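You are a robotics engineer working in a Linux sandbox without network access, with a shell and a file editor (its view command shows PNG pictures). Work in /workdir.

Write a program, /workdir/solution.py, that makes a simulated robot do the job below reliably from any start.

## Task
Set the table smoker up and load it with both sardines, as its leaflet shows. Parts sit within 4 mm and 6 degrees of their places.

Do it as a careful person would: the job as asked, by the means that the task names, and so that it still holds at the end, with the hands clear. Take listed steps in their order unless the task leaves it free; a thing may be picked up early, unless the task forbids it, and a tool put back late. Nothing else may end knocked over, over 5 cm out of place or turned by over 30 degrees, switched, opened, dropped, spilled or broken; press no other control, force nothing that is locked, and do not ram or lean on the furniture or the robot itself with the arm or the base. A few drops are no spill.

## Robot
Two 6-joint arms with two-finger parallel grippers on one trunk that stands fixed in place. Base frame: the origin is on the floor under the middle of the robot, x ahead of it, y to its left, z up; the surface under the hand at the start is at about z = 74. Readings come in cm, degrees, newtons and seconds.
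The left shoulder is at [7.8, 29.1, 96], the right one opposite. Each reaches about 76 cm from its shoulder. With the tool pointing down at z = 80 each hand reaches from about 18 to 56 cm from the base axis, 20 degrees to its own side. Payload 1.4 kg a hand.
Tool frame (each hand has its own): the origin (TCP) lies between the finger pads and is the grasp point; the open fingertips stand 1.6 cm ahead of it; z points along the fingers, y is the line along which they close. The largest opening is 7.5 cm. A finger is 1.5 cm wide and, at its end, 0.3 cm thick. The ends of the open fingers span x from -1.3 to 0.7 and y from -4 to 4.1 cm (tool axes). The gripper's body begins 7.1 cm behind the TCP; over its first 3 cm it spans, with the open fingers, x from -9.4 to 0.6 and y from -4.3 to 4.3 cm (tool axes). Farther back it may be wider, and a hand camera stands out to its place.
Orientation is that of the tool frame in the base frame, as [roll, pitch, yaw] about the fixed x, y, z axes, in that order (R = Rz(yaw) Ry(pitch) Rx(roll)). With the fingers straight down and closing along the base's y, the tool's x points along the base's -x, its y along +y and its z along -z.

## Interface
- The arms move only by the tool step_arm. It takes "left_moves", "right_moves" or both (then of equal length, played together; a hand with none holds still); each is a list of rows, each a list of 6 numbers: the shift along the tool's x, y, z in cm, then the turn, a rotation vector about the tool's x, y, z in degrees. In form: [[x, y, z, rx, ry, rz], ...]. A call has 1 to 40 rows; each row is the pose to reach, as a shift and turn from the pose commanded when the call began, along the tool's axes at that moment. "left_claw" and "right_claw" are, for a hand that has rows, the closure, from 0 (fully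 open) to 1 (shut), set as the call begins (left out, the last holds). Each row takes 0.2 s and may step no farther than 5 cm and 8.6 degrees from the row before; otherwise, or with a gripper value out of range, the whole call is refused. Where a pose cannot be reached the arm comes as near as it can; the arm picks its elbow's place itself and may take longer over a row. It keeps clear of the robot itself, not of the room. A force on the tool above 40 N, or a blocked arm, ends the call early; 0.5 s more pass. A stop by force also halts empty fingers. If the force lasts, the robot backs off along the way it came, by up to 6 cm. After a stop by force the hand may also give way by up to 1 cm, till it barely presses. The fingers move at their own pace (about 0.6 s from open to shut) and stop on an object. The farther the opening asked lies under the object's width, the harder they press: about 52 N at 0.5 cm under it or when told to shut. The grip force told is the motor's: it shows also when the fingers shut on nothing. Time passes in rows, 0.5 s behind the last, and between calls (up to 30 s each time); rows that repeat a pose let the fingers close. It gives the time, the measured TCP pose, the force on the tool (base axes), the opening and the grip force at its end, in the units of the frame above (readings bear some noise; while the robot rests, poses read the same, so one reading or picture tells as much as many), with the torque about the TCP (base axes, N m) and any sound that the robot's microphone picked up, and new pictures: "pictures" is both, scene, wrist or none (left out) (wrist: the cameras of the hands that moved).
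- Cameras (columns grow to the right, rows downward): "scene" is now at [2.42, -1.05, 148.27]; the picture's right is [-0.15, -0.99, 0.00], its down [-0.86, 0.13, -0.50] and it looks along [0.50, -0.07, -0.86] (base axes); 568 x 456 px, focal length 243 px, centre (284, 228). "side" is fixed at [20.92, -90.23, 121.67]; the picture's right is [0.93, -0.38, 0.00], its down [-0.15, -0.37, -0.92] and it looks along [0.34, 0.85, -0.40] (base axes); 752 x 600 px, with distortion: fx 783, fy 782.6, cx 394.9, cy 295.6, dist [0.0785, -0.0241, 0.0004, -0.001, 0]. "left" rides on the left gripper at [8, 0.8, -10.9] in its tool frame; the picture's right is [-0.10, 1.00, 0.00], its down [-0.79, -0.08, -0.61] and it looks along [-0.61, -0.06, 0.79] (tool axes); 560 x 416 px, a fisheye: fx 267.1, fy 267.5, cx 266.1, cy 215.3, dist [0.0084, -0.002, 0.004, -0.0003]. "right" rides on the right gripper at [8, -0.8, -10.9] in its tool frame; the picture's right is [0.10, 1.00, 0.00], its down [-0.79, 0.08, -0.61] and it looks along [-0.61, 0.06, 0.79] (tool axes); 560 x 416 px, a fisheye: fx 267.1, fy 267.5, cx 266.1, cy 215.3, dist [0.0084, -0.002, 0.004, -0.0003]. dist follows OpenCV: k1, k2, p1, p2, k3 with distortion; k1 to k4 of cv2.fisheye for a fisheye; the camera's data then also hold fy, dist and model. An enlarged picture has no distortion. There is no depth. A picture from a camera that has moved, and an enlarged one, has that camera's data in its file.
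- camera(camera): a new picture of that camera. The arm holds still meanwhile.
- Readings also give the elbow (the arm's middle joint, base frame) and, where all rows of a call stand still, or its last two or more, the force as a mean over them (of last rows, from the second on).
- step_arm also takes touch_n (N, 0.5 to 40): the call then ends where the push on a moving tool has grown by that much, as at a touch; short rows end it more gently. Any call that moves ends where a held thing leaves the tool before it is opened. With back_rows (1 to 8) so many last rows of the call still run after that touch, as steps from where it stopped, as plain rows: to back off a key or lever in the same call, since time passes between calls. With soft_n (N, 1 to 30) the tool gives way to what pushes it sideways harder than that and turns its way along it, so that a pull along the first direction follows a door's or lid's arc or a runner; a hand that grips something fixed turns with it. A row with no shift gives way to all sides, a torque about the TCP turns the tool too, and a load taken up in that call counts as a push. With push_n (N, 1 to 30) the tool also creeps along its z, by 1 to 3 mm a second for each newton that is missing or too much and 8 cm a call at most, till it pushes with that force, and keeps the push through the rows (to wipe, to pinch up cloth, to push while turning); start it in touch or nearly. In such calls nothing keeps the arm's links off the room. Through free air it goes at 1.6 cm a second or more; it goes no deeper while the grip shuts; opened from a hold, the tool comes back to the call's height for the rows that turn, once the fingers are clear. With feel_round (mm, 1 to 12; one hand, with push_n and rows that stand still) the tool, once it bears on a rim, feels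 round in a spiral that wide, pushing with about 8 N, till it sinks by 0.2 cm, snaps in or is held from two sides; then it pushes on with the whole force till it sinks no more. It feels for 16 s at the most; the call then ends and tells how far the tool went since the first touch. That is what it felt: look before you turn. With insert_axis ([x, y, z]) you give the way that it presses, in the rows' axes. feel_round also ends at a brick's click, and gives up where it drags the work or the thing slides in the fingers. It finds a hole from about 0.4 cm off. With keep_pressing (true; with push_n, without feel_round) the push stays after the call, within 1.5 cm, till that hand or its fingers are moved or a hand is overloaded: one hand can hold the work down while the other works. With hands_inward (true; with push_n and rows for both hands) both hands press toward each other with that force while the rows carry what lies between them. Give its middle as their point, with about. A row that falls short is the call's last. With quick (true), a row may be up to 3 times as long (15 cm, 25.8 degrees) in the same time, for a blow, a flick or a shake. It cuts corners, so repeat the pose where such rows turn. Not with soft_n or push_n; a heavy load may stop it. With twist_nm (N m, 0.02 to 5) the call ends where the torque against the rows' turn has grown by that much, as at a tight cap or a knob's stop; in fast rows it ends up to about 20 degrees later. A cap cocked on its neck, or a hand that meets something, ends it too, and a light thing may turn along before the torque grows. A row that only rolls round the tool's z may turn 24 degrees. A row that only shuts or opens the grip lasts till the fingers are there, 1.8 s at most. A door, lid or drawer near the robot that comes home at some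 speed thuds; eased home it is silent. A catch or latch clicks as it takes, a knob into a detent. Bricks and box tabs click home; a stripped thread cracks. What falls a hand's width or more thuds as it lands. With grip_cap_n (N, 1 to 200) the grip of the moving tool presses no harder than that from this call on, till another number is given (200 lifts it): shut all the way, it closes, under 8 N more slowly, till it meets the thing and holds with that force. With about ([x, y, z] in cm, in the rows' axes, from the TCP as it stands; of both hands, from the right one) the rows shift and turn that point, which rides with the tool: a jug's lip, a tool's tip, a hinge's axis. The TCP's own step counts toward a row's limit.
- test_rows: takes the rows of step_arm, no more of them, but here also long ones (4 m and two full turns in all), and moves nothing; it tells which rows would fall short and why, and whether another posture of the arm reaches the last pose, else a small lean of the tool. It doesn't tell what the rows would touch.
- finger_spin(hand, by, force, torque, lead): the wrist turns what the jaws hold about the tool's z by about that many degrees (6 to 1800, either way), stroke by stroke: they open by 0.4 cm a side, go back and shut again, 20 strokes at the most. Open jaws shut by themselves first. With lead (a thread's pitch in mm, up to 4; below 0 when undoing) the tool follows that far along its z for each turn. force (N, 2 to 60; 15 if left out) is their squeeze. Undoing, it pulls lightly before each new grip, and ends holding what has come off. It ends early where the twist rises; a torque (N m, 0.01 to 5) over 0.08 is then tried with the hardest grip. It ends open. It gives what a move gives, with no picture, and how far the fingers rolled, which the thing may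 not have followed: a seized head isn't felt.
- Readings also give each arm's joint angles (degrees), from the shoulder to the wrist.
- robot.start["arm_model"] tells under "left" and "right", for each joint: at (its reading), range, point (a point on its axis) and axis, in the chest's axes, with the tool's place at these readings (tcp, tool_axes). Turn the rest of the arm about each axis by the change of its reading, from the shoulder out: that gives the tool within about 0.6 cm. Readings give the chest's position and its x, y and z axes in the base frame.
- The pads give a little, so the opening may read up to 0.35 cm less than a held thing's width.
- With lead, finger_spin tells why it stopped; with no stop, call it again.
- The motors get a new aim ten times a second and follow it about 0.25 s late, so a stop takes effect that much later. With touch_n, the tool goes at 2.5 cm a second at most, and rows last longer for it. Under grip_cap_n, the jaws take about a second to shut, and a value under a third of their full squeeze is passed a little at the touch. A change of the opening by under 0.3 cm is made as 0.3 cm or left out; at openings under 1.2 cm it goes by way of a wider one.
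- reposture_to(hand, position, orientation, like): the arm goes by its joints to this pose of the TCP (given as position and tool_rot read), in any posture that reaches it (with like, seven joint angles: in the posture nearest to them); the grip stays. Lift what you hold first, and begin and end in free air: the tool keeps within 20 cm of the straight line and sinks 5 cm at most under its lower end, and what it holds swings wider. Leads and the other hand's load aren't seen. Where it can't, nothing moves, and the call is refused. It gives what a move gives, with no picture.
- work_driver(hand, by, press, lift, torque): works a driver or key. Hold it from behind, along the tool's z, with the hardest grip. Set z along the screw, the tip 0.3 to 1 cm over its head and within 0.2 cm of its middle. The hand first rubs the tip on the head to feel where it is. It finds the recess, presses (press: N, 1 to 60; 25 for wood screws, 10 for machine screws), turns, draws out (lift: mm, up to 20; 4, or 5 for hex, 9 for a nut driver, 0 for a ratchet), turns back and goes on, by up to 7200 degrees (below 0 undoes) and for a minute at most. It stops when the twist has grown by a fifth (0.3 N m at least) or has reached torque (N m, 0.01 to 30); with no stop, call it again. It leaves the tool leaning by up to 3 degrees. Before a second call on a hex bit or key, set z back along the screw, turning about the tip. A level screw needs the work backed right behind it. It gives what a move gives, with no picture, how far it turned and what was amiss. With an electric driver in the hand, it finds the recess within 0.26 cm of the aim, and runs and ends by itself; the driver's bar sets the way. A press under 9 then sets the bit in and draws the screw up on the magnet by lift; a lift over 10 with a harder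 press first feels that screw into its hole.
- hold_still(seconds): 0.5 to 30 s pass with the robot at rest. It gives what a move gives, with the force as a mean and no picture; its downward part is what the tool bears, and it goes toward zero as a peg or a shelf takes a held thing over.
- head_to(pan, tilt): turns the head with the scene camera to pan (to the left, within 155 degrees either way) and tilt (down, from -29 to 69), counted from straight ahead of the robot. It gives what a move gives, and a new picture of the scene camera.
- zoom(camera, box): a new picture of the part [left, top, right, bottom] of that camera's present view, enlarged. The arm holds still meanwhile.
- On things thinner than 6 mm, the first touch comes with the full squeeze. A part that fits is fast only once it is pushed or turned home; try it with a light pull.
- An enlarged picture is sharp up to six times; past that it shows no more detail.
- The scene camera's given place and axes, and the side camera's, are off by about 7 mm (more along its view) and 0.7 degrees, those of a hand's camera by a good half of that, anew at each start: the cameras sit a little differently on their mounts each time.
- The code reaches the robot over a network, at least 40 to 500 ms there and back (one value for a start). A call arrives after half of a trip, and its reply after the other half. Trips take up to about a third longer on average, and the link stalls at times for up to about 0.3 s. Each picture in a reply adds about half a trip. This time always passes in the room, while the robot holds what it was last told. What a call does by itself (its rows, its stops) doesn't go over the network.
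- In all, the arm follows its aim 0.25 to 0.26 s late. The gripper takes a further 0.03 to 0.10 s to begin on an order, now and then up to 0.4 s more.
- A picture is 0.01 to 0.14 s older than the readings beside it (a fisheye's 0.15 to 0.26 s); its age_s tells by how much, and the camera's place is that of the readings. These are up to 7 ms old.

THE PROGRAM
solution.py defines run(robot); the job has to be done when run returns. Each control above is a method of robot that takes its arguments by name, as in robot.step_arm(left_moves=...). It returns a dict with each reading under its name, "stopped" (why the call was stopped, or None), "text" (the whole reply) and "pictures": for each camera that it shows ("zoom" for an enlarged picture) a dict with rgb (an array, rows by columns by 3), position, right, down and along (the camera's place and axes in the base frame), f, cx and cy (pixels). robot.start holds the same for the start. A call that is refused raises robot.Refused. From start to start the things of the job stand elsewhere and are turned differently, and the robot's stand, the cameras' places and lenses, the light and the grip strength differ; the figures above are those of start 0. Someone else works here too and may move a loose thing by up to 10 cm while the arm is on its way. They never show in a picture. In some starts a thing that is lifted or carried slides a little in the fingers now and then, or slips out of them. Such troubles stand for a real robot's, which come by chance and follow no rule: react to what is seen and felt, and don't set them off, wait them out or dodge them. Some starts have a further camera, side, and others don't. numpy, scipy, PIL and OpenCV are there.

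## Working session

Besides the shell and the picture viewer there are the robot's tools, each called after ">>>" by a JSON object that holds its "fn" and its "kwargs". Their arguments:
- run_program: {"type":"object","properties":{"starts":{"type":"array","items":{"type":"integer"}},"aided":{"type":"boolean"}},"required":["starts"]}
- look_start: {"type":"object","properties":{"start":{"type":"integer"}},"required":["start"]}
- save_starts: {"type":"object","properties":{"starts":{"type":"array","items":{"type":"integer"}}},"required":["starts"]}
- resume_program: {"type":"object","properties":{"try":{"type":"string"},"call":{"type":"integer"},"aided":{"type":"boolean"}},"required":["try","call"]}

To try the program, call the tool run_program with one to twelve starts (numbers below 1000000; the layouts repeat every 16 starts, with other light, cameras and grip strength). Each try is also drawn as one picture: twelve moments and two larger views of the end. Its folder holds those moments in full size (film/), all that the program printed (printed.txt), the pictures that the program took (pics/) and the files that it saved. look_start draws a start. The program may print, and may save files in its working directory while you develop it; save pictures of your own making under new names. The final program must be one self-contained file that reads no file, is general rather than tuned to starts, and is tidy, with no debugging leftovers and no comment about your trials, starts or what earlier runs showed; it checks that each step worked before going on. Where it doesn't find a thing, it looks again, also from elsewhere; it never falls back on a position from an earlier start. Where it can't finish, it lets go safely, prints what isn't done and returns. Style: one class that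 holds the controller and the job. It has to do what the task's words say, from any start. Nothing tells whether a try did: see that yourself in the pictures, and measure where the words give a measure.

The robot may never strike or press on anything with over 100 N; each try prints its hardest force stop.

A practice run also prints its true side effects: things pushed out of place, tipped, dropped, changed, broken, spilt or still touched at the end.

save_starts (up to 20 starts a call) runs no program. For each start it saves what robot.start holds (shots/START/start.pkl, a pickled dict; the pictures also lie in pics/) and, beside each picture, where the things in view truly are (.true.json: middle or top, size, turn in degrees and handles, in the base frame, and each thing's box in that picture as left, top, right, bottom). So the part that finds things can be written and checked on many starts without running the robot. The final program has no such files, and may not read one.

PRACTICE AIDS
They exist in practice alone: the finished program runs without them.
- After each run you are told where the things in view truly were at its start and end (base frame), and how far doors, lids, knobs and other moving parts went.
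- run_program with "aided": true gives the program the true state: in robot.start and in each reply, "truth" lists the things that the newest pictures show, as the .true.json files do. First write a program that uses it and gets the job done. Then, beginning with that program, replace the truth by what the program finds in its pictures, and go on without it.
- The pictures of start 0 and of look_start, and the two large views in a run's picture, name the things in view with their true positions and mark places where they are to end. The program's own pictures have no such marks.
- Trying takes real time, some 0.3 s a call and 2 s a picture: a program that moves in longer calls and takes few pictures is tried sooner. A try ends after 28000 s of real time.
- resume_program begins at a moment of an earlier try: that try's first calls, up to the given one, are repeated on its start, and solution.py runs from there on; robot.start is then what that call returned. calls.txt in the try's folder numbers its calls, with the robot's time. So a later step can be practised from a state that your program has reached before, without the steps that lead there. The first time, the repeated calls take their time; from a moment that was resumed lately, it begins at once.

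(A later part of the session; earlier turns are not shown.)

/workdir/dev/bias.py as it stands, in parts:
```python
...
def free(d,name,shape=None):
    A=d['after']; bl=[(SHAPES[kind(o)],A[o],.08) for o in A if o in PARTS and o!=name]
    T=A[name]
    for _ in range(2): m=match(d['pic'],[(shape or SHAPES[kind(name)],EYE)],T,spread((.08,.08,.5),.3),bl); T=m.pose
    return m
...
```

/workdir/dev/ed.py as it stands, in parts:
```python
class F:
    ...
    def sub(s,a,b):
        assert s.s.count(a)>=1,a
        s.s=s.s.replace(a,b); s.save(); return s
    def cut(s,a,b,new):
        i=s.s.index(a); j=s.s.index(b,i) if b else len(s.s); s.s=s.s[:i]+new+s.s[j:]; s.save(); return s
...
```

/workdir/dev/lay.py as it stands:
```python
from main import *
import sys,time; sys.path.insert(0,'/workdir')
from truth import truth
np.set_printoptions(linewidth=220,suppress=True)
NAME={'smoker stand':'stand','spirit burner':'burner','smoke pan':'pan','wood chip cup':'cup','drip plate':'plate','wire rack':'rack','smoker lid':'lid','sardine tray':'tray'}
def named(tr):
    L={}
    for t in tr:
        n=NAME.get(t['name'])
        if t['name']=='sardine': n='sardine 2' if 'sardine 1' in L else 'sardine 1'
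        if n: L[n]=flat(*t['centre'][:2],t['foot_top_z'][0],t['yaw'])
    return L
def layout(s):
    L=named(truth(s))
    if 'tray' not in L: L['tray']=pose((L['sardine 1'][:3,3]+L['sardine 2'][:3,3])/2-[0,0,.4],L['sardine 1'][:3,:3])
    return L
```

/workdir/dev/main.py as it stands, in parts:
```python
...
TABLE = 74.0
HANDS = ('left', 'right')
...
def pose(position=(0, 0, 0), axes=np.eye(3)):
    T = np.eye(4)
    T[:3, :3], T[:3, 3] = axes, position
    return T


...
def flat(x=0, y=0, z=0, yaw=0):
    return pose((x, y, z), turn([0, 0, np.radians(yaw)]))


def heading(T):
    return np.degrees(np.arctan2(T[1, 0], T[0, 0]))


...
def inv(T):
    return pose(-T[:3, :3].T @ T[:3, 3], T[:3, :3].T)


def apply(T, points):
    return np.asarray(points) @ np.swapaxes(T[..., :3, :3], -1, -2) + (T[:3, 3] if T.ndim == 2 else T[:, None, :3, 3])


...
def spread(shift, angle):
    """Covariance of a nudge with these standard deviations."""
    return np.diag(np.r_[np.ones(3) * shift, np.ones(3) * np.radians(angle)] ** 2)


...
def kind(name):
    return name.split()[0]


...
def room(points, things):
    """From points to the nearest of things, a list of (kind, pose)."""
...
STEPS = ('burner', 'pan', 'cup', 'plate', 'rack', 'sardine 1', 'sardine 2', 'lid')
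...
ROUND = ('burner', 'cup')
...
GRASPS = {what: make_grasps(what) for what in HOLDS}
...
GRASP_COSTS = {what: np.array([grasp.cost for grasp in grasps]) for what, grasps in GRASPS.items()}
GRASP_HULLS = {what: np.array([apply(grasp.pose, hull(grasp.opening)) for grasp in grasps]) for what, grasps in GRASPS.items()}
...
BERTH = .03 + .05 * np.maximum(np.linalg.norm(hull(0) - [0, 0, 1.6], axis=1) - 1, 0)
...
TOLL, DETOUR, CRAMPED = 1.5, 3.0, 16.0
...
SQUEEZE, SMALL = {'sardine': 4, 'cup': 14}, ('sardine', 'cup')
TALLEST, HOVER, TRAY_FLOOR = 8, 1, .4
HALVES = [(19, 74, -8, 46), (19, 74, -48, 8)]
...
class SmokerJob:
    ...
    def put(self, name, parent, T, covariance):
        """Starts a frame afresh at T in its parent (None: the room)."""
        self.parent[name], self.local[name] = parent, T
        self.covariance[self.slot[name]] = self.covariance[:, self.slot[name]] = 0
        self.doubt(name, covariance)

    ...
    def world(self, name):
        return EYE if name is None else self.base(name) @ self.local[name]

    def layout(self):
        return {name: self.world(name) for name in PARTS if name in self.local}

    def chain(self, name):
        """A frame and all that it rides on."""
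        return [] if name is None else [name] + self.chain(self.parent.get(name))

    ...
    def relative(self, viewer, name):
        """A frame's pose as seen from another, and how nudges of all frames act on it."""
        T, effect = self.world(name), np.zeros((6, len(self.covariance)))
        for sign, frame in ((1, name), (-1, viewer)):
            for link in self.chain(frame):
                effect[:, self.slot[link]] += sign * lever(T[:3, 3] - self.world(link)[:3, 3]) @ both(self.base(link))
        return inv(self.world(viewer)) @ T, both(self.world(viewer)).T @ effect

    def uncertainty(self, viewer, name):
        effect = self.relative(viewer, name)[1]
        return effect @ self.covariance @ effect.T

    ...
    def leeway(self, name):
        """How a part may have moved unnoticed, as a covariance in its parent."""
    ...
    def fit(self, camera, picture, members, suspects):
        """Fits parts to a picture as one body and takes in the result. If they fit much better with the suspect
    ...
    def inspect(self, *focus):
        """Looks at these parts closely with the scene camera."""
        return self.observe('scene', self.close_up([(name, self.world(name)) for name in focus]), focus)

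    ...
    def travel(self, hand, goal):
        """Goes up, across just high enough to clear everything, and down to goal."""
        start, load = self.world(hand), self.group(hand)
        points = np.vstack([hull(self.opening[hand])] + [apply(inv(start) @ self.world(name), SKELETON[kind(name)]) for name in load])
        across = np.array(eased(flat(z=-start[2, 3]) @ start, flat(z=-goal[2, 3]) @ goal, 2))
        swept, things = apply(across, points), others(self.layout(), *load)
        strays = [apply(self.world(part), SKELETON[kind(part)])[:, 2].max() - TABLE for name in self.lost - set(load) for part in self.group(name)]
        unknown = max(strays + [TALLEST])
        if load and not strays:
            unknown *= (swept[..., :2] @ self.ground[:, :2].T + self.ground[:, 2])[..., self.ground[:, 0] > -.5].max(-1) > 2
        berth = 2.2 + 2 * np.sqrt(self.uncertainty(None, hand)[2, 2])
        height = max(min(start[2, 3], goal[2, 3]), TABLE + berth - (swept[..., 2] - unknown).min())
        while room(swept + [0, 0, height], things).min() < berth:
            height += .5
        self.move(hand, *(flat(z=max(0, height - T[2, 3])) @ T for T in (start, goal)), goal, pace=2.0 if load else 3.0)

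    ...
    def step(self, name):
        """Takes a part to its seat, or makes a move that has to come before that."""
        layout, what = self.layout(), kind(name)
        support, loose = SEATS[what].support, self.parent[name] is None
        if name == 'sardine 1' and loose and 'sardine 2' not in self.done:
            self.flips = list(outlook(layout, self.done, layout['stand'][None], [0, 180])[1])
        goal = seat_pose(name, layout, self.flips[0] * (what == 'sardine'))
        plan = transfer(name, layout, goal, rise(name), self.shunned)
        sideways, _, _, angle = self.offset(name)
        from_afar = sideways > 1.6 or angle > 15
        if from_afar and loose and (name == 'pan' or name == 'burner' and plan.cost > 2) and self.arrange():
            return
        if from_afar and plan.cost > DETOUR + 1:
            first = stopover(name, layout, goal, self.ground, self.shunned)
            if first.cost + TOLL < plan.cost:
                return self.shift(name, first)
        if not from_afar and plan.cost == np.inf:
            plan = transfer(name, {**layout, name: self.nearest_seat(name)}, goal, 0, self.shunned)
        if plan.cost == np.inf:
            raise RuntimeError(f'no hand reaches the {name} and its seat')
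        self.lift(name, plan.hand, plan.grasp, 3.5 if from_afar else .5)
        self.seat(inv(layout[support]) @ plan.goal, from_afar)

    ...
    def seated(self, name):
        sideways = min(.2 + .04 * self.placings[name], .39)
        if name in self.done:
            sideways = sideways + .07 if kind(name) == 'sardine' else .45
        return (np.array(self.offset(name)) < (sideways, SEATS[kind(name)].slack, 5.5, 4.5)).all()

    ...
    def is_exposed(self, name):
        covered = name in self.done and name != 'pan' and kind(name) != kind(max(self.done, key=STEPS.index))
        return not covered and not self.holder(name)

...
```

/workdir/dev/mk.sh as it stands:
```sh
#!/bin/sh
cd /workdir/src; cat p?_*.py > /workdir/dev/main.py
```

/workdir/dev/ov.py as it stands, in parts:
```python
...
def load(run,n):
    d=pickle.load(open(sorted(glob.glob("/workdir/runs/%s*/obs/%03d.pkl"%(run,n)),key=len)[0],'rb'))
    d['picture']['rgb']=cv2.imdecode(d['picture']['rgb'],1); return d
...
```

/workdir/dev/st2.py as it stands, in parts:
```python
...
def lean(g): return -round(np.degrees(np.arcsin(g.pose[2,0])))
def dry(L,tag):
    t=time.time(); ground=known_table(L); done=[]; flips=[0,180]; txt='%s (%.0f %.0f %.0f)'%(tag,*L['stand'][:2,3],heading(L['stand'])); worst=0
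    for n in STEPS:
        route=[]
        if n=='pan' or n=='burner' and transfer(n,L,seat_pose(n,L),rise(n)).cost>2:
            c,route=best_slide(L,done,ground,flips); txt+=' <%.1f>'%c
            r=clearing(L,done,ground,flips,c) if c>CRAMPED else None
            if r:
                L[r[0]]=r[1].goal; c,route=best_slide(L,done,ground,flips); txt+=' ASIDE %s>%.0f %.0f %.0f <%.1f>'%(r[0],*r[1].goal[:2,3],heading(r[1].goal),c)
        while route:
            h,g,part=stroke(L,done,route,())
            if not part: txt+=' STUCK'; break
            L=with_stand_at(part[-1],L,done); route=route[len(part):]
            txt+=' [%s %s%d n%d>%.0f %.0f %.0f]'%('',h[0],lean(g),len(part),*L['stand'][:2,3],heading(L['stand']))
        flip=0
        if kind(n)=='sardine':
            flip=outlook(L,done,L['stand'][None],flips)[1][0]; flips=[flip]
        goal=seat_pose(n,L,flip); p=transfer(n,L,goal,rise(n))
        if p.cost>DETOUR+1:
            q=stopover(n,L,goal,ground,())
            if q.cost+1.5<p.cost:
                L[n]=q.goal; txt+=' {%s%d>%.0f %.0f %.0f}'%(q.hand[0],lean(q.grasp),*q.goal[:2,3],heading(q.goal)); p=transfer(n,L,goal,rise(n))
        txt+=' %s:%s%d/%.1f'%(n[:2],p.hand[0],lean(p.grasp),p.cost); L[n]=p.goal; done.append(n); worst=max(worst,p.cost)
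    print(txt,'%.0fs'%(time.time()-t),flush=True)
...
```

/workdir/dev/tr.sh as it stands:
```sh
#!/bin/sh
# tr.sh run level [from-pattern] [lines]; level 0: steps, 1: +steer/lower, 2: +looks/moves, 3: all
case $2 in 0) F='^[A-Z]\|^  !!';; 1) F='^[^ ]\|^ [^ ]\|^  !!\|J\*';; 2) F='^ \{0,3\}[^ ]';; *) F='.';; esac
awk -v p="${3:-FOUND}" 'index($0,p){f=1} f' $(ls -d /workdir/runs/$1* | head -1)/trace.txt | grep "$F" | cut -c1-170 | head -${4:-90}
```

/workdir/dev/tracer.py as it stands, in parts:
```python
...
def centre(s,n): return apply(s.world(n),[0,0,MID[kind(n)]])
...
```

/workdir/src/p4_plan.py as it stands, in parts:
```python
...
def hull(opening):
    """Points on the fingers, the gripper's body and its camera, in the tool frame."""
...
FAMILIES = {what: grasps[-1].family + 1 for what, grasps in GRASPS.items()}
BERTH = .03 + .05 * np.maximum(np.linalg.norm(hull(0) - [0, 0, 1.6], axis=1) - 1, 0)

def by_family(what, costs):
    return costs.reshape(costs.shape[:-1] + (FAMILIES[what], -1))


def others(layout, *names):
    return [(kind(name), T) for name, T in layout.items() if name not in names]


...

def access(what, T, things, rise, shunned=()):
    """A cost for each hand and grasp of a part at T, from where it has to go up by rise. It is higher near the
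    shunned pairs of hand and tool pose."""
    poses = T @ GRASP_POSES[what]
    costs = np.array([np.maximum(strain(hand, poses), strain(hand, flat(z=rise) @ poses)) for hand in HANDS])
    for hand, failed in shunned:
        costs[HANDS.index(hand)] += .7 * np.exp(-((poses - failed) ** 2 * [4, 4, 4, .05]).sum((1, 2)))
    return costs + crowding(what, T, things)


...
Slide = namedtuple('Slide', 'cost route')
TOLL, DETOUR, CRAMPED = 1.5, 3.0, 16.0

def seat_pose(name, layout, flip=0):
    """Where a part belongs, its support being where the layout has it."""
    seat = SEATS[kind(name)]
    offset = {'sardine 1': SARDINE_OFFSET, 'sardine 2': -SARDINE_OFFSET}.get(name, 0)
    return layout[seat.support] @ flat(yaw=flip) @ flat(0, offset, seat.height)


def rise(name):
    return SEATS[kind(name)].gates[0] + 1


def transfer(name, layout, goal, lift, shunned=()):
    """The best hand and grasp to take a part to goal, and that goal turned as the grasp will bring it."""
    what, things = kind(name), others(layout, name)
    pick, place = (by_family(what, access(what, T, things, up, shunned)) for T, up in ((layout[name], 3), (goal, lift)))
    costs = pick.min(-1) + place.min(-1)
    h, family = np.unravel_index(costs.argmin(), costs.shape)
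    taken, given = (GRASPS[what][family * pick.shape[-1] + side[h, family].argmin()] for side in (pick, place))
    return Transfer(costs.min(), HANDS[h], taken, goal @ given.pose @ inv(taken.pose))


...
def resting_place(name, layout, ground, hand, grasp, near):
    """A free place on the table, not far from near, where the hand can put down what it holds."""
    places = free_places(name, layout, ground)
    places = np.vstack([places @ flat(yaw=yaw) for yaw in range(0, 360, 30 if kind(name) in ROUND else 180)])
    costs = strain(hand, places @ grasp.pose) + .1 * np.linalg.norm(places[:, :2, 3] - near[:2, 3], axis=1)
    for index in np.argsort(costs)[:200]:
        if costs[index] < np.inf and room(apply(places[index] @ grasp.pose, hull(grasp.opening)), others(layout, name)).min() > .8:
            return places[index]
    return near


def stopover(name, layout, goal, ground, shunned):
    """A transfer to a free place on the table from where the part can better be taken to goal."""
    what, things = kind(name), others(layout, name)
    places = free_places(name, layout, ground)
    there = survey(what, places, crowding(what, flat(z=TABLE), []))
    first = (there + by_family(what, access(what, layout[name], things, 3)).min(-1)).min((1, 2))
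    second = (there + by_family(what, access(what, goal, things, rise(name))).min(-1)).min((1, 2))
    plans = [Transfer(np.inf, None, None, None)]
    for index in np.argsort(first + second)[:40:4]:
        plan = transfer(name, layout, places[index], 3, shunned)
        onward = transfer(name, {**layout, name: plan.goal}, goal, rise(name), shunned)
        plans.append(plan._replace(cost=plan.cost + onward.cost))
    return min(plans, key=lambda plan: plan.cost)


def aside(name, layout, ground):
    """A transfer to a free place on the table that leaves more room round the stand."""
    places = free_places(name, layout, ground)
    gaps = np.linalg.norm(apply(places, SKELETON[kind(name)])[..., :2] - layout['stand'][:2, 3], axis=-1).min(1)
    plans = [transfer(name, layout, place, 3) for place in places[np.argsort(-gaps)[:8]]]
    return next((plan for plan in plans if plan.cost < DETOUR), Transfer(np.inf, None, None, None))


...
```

View /workdir/v/a.png

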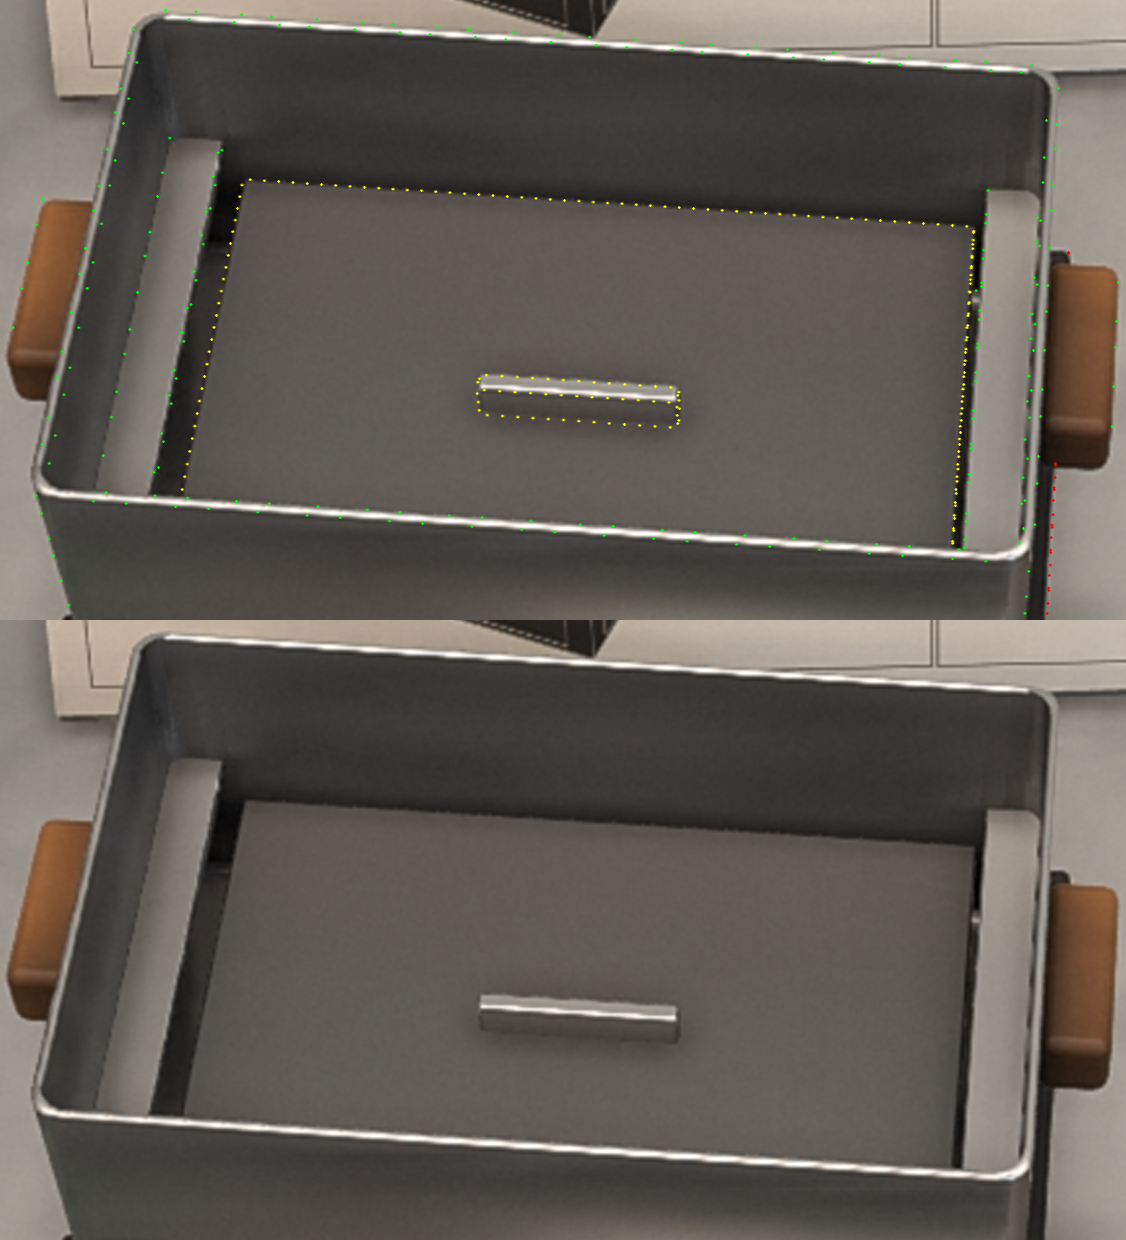

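```bash
cd /workdir/dev; python - <<'E'
from ed import F
F(5).sub("TURN_WEIGHT = 4 ","TURN_WEIGHT = 7 ")
F(5).sub("""            self.put(name, support, self.relative(support, name)[0], self.uncertainty(support, name) + spread(.12, 1.2))
""","""            T, upright = self.relative(support, name)[0], kind(name) in ROUND
            doubt = self.uncertainty(support, name) + spread(.12, 3 if upright else 1.2)
            self.put(name, support, flat(*T[:3, 3], heading(T)) if upright else T, doubt)
""")
F(5).sub("""        for name in standing:
            shares[name] = self.fit(camera, edges, [name], [name] * (name in focus))
""","""        for name in standing:
            suspects = [name, hand] if name in self.done and hand in HANDS else [name]
            shares[name] = self.fit(camera, edges, [name], suspects * (name in focus))
""")
F(5).sub("if not self.is_exposed(name) or self.seated(name)]","if not self.is_exposed(name) or self.still_seated(name)]")
F(5).sub("""    def locate(self):
""","""    def still_seated(self, name):
        if not self.seated(name):
            self.doubt(name, 25 * self.leeway(name))
            self.inspect(*self.chain(name))
        return self.seated(name)

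    def locate(self):
""")
F(4).cut("# Where each part belongs","STEPS = ","""# Where each part belongs: on what and how high above that one's foot. On its way down it passes gates, narrow places
# that high above its seat (0: it is lined up once more before it lands), with this clearance. Its height, as the cameras
# tell it, may be off by slack, and while it is held it seems nearer to the robot by bias.
Seat = namedtuple('Seat', 'support height gates clearance slack bias')
SEATS = {
    'burner': Seat('stand', .6, (.7,), .2, .38, -.03),
    'pan': Seat('stand', 6.2, (1.2,), .2, .6, .08),
    'cup': Seat('pan', .33, (7.45, .55), .2, .38, 0),
    'plate': Seat('pan', .33, (7.45, 3.7, 0), .3, .7, .1),
    'rack': Seat('pan', 4, (3.8, 0), .3, .7, .06),
    'sardine': Seat('pan', 4.4, (3.4, 0), .25, .6, 0),
    'lid': Seat('pan', 7.05, (.75,), .3, .38, .03),
}
""")
F(5).sub("(support, _, gates, clearance, _), foot, shift","(support, _, gates, clearance, _, bias), foot, shift")
F(5).sub("return flat(z=height) @ self.world(support) @ place @ flat(*shift)","return flat(-bias, 0, height) @ self.world(support) @ place @ flat(*shift)")
F(5).sub("support, level, _, _, slack = SEATS[kind(name)]","support, level, _, _, slack, _ = SEATS[kind(name)]")
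E
sed -n 1,30p ed.py; sh mk.sh; grep -n -B1 -A3 "^STEPS" main.py; sh tr.sh 019_start35 2 "PICK plate" 40 | cut -c1-130 | head -40; grep -n "TROUBLE\|PICK plate" ../runs/019_start35/trace.txt | cut -c1-150
```

```text
class F:
    def __init__(s,n): import glob; s.p=glob.glob('/workdir/src/p%d_*.py'%n)[0] if isinstance(n,int) else n; s.s=open(s.p).read()
    def sub(s,a,b):
        assert s.s.count(a)>=1,a
        s.s=s.s.replace(a,b); s.save(); return s
    def cut(s,a,b,new):
        i=s.s.index(a); j=s.s.index(b,i) if b else len(s.s); s.s=s.s[:i]+new+s.s[j:]; s.save(); return s
    def save(s): open(s.p,'w').write(s.s)
562-}
563:STEPS = ('burner', 'pan', 'cup', 'plate', 'rack', 'sardine 1', 'sardine 2', 'lid')
564-SARDINE_OFFSET = 2.82
565-ROUND = ('burner', 'cup')
566-FOOT = {what: np.array(mirrored([corner])) for what, corner in (
PICK plate right lean 40 [0.0 0.0 3.0] side -86 t=344
  move r 28 dq [14.7 22.8 1.4 -22.0 39.8 -79.8] qerr [0.1 1.0 0.1 0.8 -0.8 -1.0] err [-.52 -.12 -.67] F [-1 -1 2]
  grip right 2.8 -> 2.81 0.0
   #86 r pla*96 [1.11 -.40 -.31][0.3 1.7 2.2] 
  move r 9 dq [-0.4 7.4 2.7 -8.5 -0.2 -0.7] qerr [-0.2 -0.2 0.5 -0.8 -0.4 0.3] err [.02 -.23 -.11] F [1 1 2]
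   #87 r tra 38 pla*93 [.02 -.07 -.12][0.2 -0.3 0.1] 
   #88 r pla*89 [.01 .01 .02][-0.1 -0.2 0.0] 
 steer right 1 [.11 .11] side 0.16 z[.13 .14]
 lower right 0.1 3 [-.34 .13] side 0.37 z[.82 .86] F [-4 2 10]
   #89 r pla*91 [.16 .00 .05][-0.1 -0.1 0.4] 
 steer right 6 [-.07 .18] side 0.21 z[.04 .06]
 lower right 0.1 3 [-.38 .18] side 0.43 z[.85 .87] F [-4 3 14]
   #90 r pla*90 [.04 -.01 .08][0.1 0.1 0.0] 
   #91 r pla*90 [-.01 .05 .09][-0.0 0.2 -0.1] 
 steer right 2 [.05 .20] side 0.23 z[-.08 -.01]
 lower right 0.1 4 [-.36 .20] side 0.42 z[.71 .74] F [-2 -1 13]
TROUBLE the fingers do not get round the plate
  move r 30 dq [-15.0 -31.9 -3.4 30.8 -36.4 82.0] qerr [-0.4 0.6 -0.5 0.1 2.7 0.2] err [.37 .56 -.09] F [-4 2 -2]
   #92 s   
   #93 s   
PICK plate right lean 40 [0.0 0.0 3.0] side -176 t=402
  move r 18 dq [29.0 1.1 34.5 -74.9 -5.1 23.2] qerr [0.2 0.7 -0.2 0.5 -0.7 -0.0] err [-.19 -.14 -.39] F [0 -0 3]
  grip right 6.0 -> 6.01 0.1
   #94 r plaJ*81 [-.99 -.17 -.16][1.4 -1.3 -2.0] 
  move r 9 dq [0.2 11.4 3.4 -14.2 -1.8 -0.4] qerr [0.1 -0.1 0.2 -0.1 -0.1 -0.0] err [-.09 -.02 -.03] F [1 -1 3]
   #95 r pla*99 [.12 .01 -.05][-0.4 -0.1 -0.2] 
   #96 r pla*97 [-.02 -.01 .02][-0.1 -0.0 -0.0] 
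 steer right 2 [.07 -.03] side 0.09 z[-.04 -.00]
 lower right 0.1 1 [.17 -.02] side 0.18 z[.07 .12] F [0 -2 3]
   #97 r pla*96 [.02 .01 .00][-0.1 0.0 0.0] 
  grip right 0.0 -> 3.91 56.8
  move r 9 dq [0.0 -7.8 -2.2 10.0 -0.0 0.0] qerr [-0.3 -1.5 0.1 -1.3 0.2 -0.2] err [.81 .03 1.08] F [-1 0 -5]
   #98 r pla*88 [.01 .01 -.03][0.4 0.1 -0.3] 
SEAT plate far [47.4 5.1 80.6] strain 0.0
  move r 38 dq [34.4 38.9 -93.5 68.6 -22.9 38.2] qerr [-0.3 -0.9 0.5 0.2 0.2 -0.3] err [-.02 -.31 .55] F [-7 -10 -5]
   #99 r pla*85 pan*69 [.00 -.01 .00][-0.2 -0.1 -0.0] 
   #100 s pan*84 sta*86 pla*76 [-.08 -.04 .00][-0.2 0.5 0.1] err[-.06 -.07 .10]0.4
  move r 5 dq [0.4 -2.0 7.5 -6.8 -1.3 -1.0] qerr [0.1 1.6 -0.9 -0.1 -0.3 0.2] err [.23 .24 -.81] F [8 7 0]
   #101 r pla*90 pan*63 [-.00 -.01 .00][-0.1 -0.0 -0.0] 
   #102 s pan*82 sta*82 pla*70 [-.01 -.02 .00][-0.1 0.1 0.2] err[.05 -.00 .04]0.5
149:TROUBLE the cup is not where it was
268:TROUBLE the left hand was stopped: stopped in row 5 (left hand): the held thing left the tool; the
278:PICK plate right lean 40 [0.0 0.0 3.0] side -86 t=344
332:TROUBLE the fingers do not get round the plate
336:PICK plate right lean 40 [0.0 0.0 3.0] side -176 t=402
759:TROUBLE The smoker is set up and loaded.
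```

```bash
cd /workdir/dev; export OMP_NUM_THREADS=1; python ov.py 019_start35 a.png c2 k1 93r 89r; ls ../runs/019_start35/film; python - <<'E'
from ov import *
np.set_printoptions(precision=1,suppress=True,linewidth=200)
d=load('019_start35',89); st=pickle.loads(d['state']); W=st['given']['right']@st['local']['right']
print(W); print(apply(W,hull(2.8)[-8:]))
E
```

```text
00_0s.png
01_36s.png
02_66s.png
03_110s.png
04_146s.png
05_207s.png
06_261s.png
07_372s.png
08_460s.png
09_647s.png
10_757s.png
11_879s.png
[[  0.   -1.   -0.1  40.3]
 [ -0.8  -0.1   0.6 -24.6]
 [ -0.6   0.   -0.8  79.1]
 [  0.    0.    0.    1. ]]
[[ 43.1 -37.6  83.6]
 [ 39.5 -37.8  83.6]
 [ 43.2 -39.7  81.8]
 [ 39.6 -40.   81.8]
 [ 43.1 -37.8  81.6]
 [ 39.5 -38.   81.7]
 [ 43.2 -39.6  83.8]
 [ 39.6 -39.8  83.8]]
```

View /workdir/v/a.png

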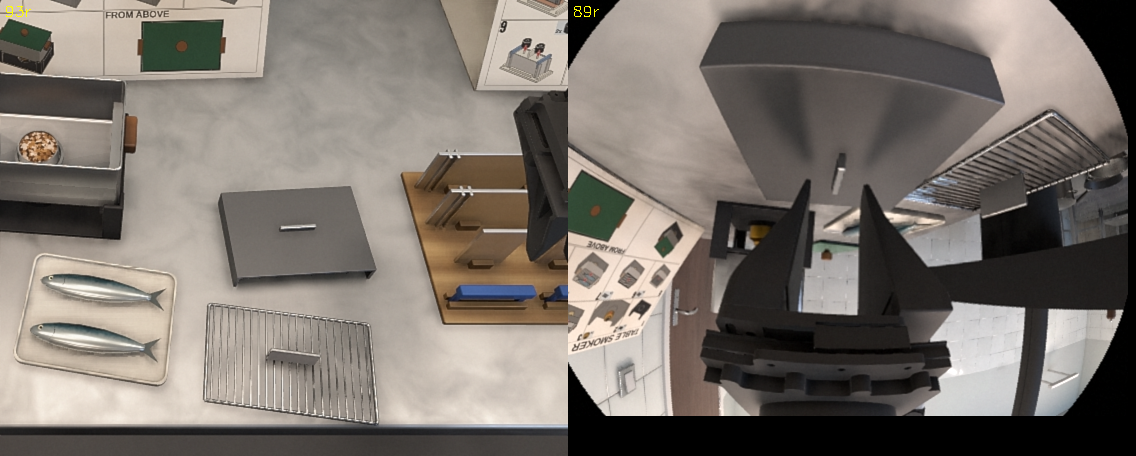

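```bash
cd /workdir/dev; python - <<'E'
from ed import F
F(4).sub('''def access(what, T, things, rise, shunned=()):''','''def beyond(points, ground):
    """How far points are outside the known table, where other things may stand; toward the robot there are none."""
    planes = ground[ground[:, 0] > -.5]
    return (points[..., :2] @ planes[:, :2].T + planes[:, 2]).max(-1)


def trespass(points, ground):
    """A cost for a hand whose points are low over the unknown table."""
    return .5 * (np.maximum(beyond(points, ground) - 3.5, 0) * (points[..., 2] < TABLE + TALLEST + 2.5)).max(-1)


def access(what, T, things, rise, shunned=()):''')
F(4).sub("TOLL, DETOUR, CRAMPED = 1.5, 3.0, 16.0","TOLL, DETOUR, CRAMPED = 1.5, 3.0, 16.0")
F(4).sub("BERTH = .03","TALLEST = 8\nBERTH = .03")
F(5).sub("TALLEST, HOVER, TRAY_FLOOR = 8, 1, .4","HOVER, TRAY_FLOOR = 1, .4")
F(5).sub("unknown *= (swept[..., :2] @ self.ground[:, :2].T + self.ground[:, 2])[..., self.ground[:, 0] > -.5].max(-1) > 2","unknown *= beyond(swept, self.ground) > 2")
F(4).sub("def transfer(name, layout, goal, lift, shunned=()):","def transfer(name, layout, goal, lift, ground, shunned=()):")
F(4).sub("""    pick, place = (by_family(what, access(what, T, things, up, shunned)) for T, up in ((layout[name], 3), (goal, lift)))
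""","""    pick, place = (by_family(what, access(what, T, things, up, shunned) + trespass(apply(T, GRASP_HULLS[what]), ground))
                   for T, up in ((layout[name], 3), (goal, lift)))
""")
F(4).sub("places[index], 3, shunned)","places[index], 3, ground, shunned)").sub("goal, rise(name), shunned)","goal, rise(name), ground, shunned)").sub("transfer(name, layout, place, 3)","transfer(name, layout, place, 3, ground)")
F(5).sub("goal, rise(name), self.shunned)","goal, rise(name), self.ground, self.shunned)").sub("goal, 0, self.shunned)","goal, 0, self.ground, self.shunned)")
F(4).sub("""        if costs[index] < np.inf and room(apply(places[index] @ grasp.pose, hull(grasp.opening)), others(layout, name)).min() > .8:
""","""        points = apply(places[index] @ grasp.pose, hull(grasp.opening))
        if costs[index] < np.inf and room(points, others(layout, name)).min() > .8 and not trespass(points, ground):
""")
F('st2.py').sub("seat_pose(n,L),rise(n))","seat_pose(n,L),rise(n),ground)").sub("transfer(n,L,goal,rise(n))","transfer(n,L,goal,rise(n),ground)").sub("txt+=' %s:%s%d/%.1f'%(n[:2],p.hand[0],lean(p.grasp),p.cost)","txt+=' %s:%s%d/%.1f'%(n[:2],p.hand[0],lean(p.grasp),p.cost)+(lambda t:'!%.1f'%t if t else '')(trespass(apply(L[n]@p.grasp.pose,hull(p.grasp.opening)),ground))")
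E
sh mk.sh; export OMP_NUM_THREADS=1; (timeout 560 python st2.py 0 1 2 3 4 5 6 7 > /tmp/a.txt 2>&1 & timeout 560 python st2.py 8 9 10 11 12 13 14 15 > /tmp/b.txt 2>&1; wait); cat /tmp/a.txt /tmp/b.txt | sed 's/(.*bu:/bu:/' | cut -c1-220
```

```text
0 bu:r25/0.3 <7.7> [ r25 n7>49 -16 45] {l25>56 4 0} pa:r35/0.8 cu:r20/0.1 pl:r20/0.7 ra:r15/0.1 sa:r20/0.1 sa:r10/0.8 li:r30/0.7 12s
1 bu:l20/0.1 <3.9> [ l20 n4>45 -0 -98] pa:l10/0.0 cu:l20/0.2 pl:r25/0.9 ra:r25/0.3 sa:r25/0.8 sa:r20/0.1 li:l25/0.5!0.2 8s
2 bu:r15/0.1 <2.7> [ r15 n4>43 -5 86] pa:l15/0.1 cu:r15/0.1 pl:r15/0.0 ra:r15/0.0 sa:r20/0.1 sa:r10/0.0 li:r30/0.5 8s
3 bu:r25/0.3 <2.7> pa:l10/0.0 cu:r35/1.0 pl:r40/1.8 ra:l30/0.5 sa:l25/1.2 sa:l15/0.0 li:l20/0.1 2s
4 bu:l30/0.6 <5.2> [ r35 n6>48 -6 -106] pa:l30/0.6 cu:r20/0.2 pl:r25/0.9 ra:r20/0.5 sa:r25/0.6 sa:r15/0.2 li:l35/0.7 8s
5 bu:l20/0.1 <5.0> [ l20 n6>45 -5 -142] pa:l0/0.2 cu:r15/0.2 pl:r15/0.1 ra:r0/1.1 sa:r20/0.1 sa:r15/0.8 li:l35/1.0 9s
6 bu:l20/0.2 <5.1> [ l30 n7>49 -6 -98] pa:l30/0.5 cu:r20/0.2 pl:r25/0.5 ra:r25/0.5 sa:r25/1.4 sa:r20/0.1 li:l35/0.8 8s
7 bu:r30/0.4 <7.0> [ r30 n10>55 -25 1] pa:r50/2.2 cu:r35/1.0 pl:r20/0.2 ra:r20/0.4!0.2 sa:r20/0.2 sa:r25/0.2 li:r30/0.4 9s
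8 bu:l20/0.1 <4.8> [ l20 n3>46 2 -94] pa:l10/0.0 cu:r30/1.2 pl:r30/0.6 ra:r25/1.3!0.6 sa:l25/1.0 sa:l15/0.4 li:l20/0.1 8s
9 bu:l35/0.7 <13.4> [ l40 n4>55 -6 37] {l20>58 16 -160} pa:r50/2.7 cu:r30/0.7 pl:r30/0.7 ra:r30/0.8 sa:r25/2.3 {l15>36 -12 -80} sa:r25/1.3 li:l50/2.2 13s
10 bu:r35/0.7 <8.4> [ r35 n4>54 -14 -136] {l20>56 10 -100} pa:r45/1.6 cu:r25/0.5 pl:r25/0.7 ra:r25/0.3 sa:r25/0.9 sa:r25/0.5 li:r35/0.8 11s
11 bu:r45/1.5 <52.5> ASIDE plate>56 -28 -180 <13.5> [ l45 n5>59 -9 -147] [ r30 n2>57 -13 -177] {l20>58 18 -40} pa:l50/2.7 cu:r30/0.7 pl:r30/0.6 ra:r30/0.5 sa:r25/1.2 {l15>36 -10 -80} sa:r25/2.3 li:r40/1.2 53s
12 bu:r25/0.3 <7.3> [ r25 n3>50 -9 -114] pa:l50/2.8 cu:r25/0.3 pl:r30/1.1 ra:r20/0.4!0.2 sa:r25/0.5 sa:r15/0.4 li:r40/1.0 8s
13 bu:r30/0.5 <5.7> [ l25 n5>48 -4 -113] pa:l30/0.7 cu:r25/0.3 pl:r30/1.2 ra:r25/0.3 sa:r25/0.8 sa:r20/0.4 li:l35/0.7 8s
14 bu:r20/0.1 <5.7> [ r20 n1>50 -6 -99] pa:l35/0.8 cu:r25/0.3 pl:r30/0.6 ra:r30/0.6 sa:l-10/inf sa:r25/0.3 li:r30/0.4 10s
15 bu:l30/0.4 <3.5> [ r30 n6>45 -6 -105] pa:l20/0.2 cu:r20/0.2 pl:r20/0.2 ra:r15/0.1 sa:r25/0.3 sa:r15/0.0 li:l30/0.5 8s
```

```bash
cd /workdir/dev; export OMP_NUM_THREADS=1; python - <<'E'
from main import *
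np.set_printoptions(precision=2,suppress=True,linewidth=200)
L={'stand':flat(50,0,74,90)}
for n in STEPS[:5]: L[n]=seat_pose(n,L)
for what,name in(('sardine','sardine 1'),):
  T=seat_pose(name,L); things=others(L)
  for i,g in enumerate(GRASPS[what]):
    le=-round(np.degrees(np.arcsin(g.pose[2,0])))
    if le<25 or le>40: continue
    P=apply(T,GRASP_HULLS[what][i]); free=np.minimum(room(P,things+[(what,T)]),P[:,2]-TABLE); k=(free-BERTH).argmin()
    print(g.centre[0],'%.0f'%heading(g.pose),le,'spare %.2f'%(free-BERTH)[k],'free %.2f'%free[k],hull(g.opening)[k],apply(inv(L['pan']),P[k]))
E
```

```text
-2.2 0 25 spare 0.07 free 0.23 [ 0.95 -2.55 -1.8 ] [-0.27  5.37  7.53]
-2.2 0 30 spare -0.05 free 0.15 [ 1.   -2.85 -2.5 ] [0.3  5.67 7.95]
-2.2 0 35 spare -0.20 free 0.00 [ 1.   -2.85 -2.5 ] [0.52 5.67 7.74]
-2.2 0 40 spare -0.20 free 0.00 [ 1.   -2.85 -2.5 ] [0.71 5.67 7.5 ]
-2.2 180 25 spare 0.07 free 0.23 [ 0.95  2.55 -1.8 ] [-4.13  5.37  7.53]
-2.2 180 30 spare -0.05 free 0.15 [ 1.    2.85 -2.5 ] [-4.7   5.67  7.95]
-2.2 180 35 spare -0.20 free 0.00 [ 1.    2.85 -2.5 ] [-4.92  5.67  7.74]
-2.2 180 40 spare -0.20 free 0.00 [ 1.    2.85 -2.5 ] [-5.11  5.67  7.5 ]
-1.2 0 25 spare 0.07 free 0.23 [ 0.95 -2.55 -1.8 ] [0.73 5.37 7.53]
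-1.2 0 30 spare -0.05 free 0.15 [ 1.   -2.85 -2.5 ] [1.3  5.67 7.95]
-1.2 0 35 spare -0.20 free 0.00 [ 1.   -2.85 -2.5 ] [1.52 5.67 7.74]
-1.2 0 40 spare -0.20 free 0.00 [ 1.   -2.85 -2.5 ] [1.71 5.67 7.5 ]
-1.2 180 25 spare 0.07 free 0.23 [ 0.95  2.55 -1.8 ] [-3.13  5.37  7.53]
-1.2 180 30 spare -0.05 free 0.15 [ 1.    2.85 -2.5 ] [-3.7   5.67  7.95]
-1.2 180 35 spare -0.20 free 0.00 [ 1.    2.85 -2.5 ] [-3.92  5.67  7.74]
-1.2 180 40 spare -0.20 free 0.00 [ 1.    2.85 -2.5 ] [-4.11  5.67  7.5 ]
-0.2 0 25 spare 0.07 free 0.23 [ 0.95 -2.55 -1.8 ] [1.73 5.37 7.53]
-0.2 0 30 spare -0.05 free 0.15 [ 1.   -2.85 -2.5 ] [2.3  5.67 7.95]
-0.2 0 35 spare -0.20 free 0.00 [ 1.   -2.85 -2.5 ] [2.52 5.67 7.74]
-0.2 0 40 spare -0.20 free 0.00 [ 1.   -2.85 -2.5 ] [2.71 5.67 7.5 ]
-0.2 180 25 spare 0.07 free 0.23 [ 0.95  2.55 -1.8 ] [-2.13  5.37  7.53]
-0.2 180 30 spare -0.05 free 0.15 [ 1.    2.85 -2.5 ] [-2.7   5.67  7.95]
-0.2 180 35 spare -0.20 free 0.00 [ 1.    2.85 -2.5 ] [-2.92  5.67  7.74]
-0.2 180 40 spare -0.20 free 0.00 [ 1.    2.85 -2.5 ] [-3.11  5.67  7.5 ]
```

```bash
cd /workdir/dev; python - <<'E'
from ed import F
F(4).sub("flat(z=rise(name) / 2) @ motions","flat(z=rise(name)) @ motions")
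F(4).sub("""    return np.where((free >= BERTH).all(1), .4 * np.clip(1 - spare, 0, 1) ** 2 + GRASP_COSTS[what] / 2, np.inf)
""","""    costs = .4 * np.clip(1 - spare, 0, 1) ** 2 + .8 * (free < BERTH).any(1) + GRASP_COSTS[what] / 2
    return np.where((free > .65 * BERTH).all(1), costs, np.inf)
""")
F(1).sub("return np.where(over.max(-1) < 1, over ** 3 @ [1, 1, 1, 2, 1], np.inf)","return np.where(over.max(-1) < 1.15, (over ** 3 + 10 * np.maximum(over - 1, 0)) @ [1, 1, 1, 2, 1], np.inf)")
F(1).sub("infinite beyond them","infinite a little beyond them")
F(4).sub("if np.isfinite(worst[n].min())]","if worst[n].min() < 4]")
E
sh mk.sh; export OMP_NUM_THREADS=1; (timeout 560 python st2.py 0 1 2 3 4 5 6 7 > /tmp/a.txt 2>&1 & timeout 560 python st2.py 8 9 10 11 12 13 14 15 > /tmp/b.txt 2>&1; wait); cat /tmp/a.txt /tmp/b.txt | sed 's/(.*bu:/bu:/' | cut -c1-220
```

```text
0 bu:r25/0.3 <8.1> [ r25 n7>49 -16 45] {l25>56 4 0} pa:r35/0.8 cu:r20/0.1 pl:r20/0.7 ra:r15/0.1 sa:r20/0.1 sa:r10/0.8 li:r30/0.7 12s
1 bu:l20/0.1 <4.6> [ l20 n4>45 -0 -98] pa:l10/0.0 cu:l20/0.2 pl:r25/0.9 ra:r25/0.3 sa:r25/0.8 sa:r20/0.1 li:l25/0.5!0.2 8s
2 bu:r15/0.1 <2.8> [ r15 n4>43 -5 86] pa:l15/0.1 cu:r15/0.1 pl:r15/0.0 ra:r15/0.0 sa:r20/0.1 sa:r10/0.0 li:r30/0.5 8s
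3 bu:r25/0.3 <4.0> pa:l10/0.0 cu:r35/1.0 pl:r40/1.8 ra:l30/0.5 sa:l25/1.2 sa:l15/0.0 li:l20/0.1 2s
4 bu:l30/0.6 <5.9> [ r35 n6>48 -6 -106] pa:l30/0.6 cu:r20/0.2 pl:r25/0.9 ra:r20/0.5 sa:r25/0.6 sa:r15/0.2 li:l35/0.7 8s
5 bu:l20/0.1 <5.2> [ l20 n7>43 -7 -142] pa:l0/0.2 cu:r15/0.1 pl:r10/0.2 ra:r10/0.6 sa:r15/0.0 sa:r15/0.4 li:l35/1.2 8s
6 bu:l20/0.2 <5.8> [ l25 n6>49 -4 -113] pa:l30/0.7 cu:r25/0.3 pl:r25/0.3 ra:r25/0.4 sa:r25/0.9 sa:r20/0.2 li:l35/0.8 8s
7 bu:r30/0.4 <7.3> [ r30 n10>55 -25 -179] pa:r50/2.2 cu:r35/1.0 pl:r20/0.2 ra:r20/0.4!0.2 sa:r20/0.2 sa:r25/0.2 li:r30/0.4 9s
8 bu:l20/0.1 <5.6> [ l20 n3>46 2 -94] pa:l10/0.0 cu:r30/1.2 pl:r30/0.6 ra:r25/1.3!0.6 sa:l25/1.0 sa:l15/0.4 li:l20/0.1 8s
9 bu:l35/0.7 <14.5> [ l40 n4>55 -6 37] {l20>58 16 -160} pa:r50/2.7 cu:r30/0.7 pl:r30/0.7 ra:r30/0.8 sa:r30/1.8 {l15>36 -12 -80} sa:r25/1.3 li:l50/2.2 13s
10 bu:r35/0.7 <8.6> [ r35 n6>54 -17 -16] {l30>56 4 -100} pa:r35/0.9 cu:r25/0.4 pl:r25/0.4 ra:r25/0.3 sa:r25/0.3 sa:r25/0.9 li:r35/0.8 12s
11 bu:r45/1.5 <54.4> ASIDE plate>56 -28 -180 <13.3> [ l45 n5>59 -9 -147] [ r30 n3>55 -14 -177] {l20>58 18 -40} pa:l50/2.9 cu:r25/0.5 pl:r30/0.4 ra:r25/0.4 sa:r25/1.5 {l15>34 -4 -80} sa:r25/0.8 li:r40/1.1 52s
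12 bu:r25/0.3 <7.1> [ r25 n3>50 -11 -99] pa:l45/1.4 cu:r20/0.1 pl:r30/1.3 ra:r20/0.5!0.2 sa:r25/1.0 sa:r15/0.1 li:r40/1.0 6s
13 bu:r30/0.5 <6.6> [ l25 n5>48 -4 -113] pa:l30/0.7 cu:r25/0.3 pl:r30/1.2 ra:r25/0.3 sa:r25/0.8 sa:r20/0.4 li:l35/0.7 6s
14 bu:r20/0.1 <7.1> [ r20 n1>50 -6 -99] pa:l35/0.8 cu:r25/0.3 pl:r30/0.6 ra:r30/0.6 sa:r30/2.4 sa:r25/0.3 li:r30/0.4 6s
15 bu:l30/0.4 <3.9> [ r30 n6>45 -6 -105] pa:l20/0.2 cu:r20/0.2 pl:r20/0.2 ra:r15/0.1 sa:r25/0.3 sa:r15/0.0 li:l30/0.5 8s
```

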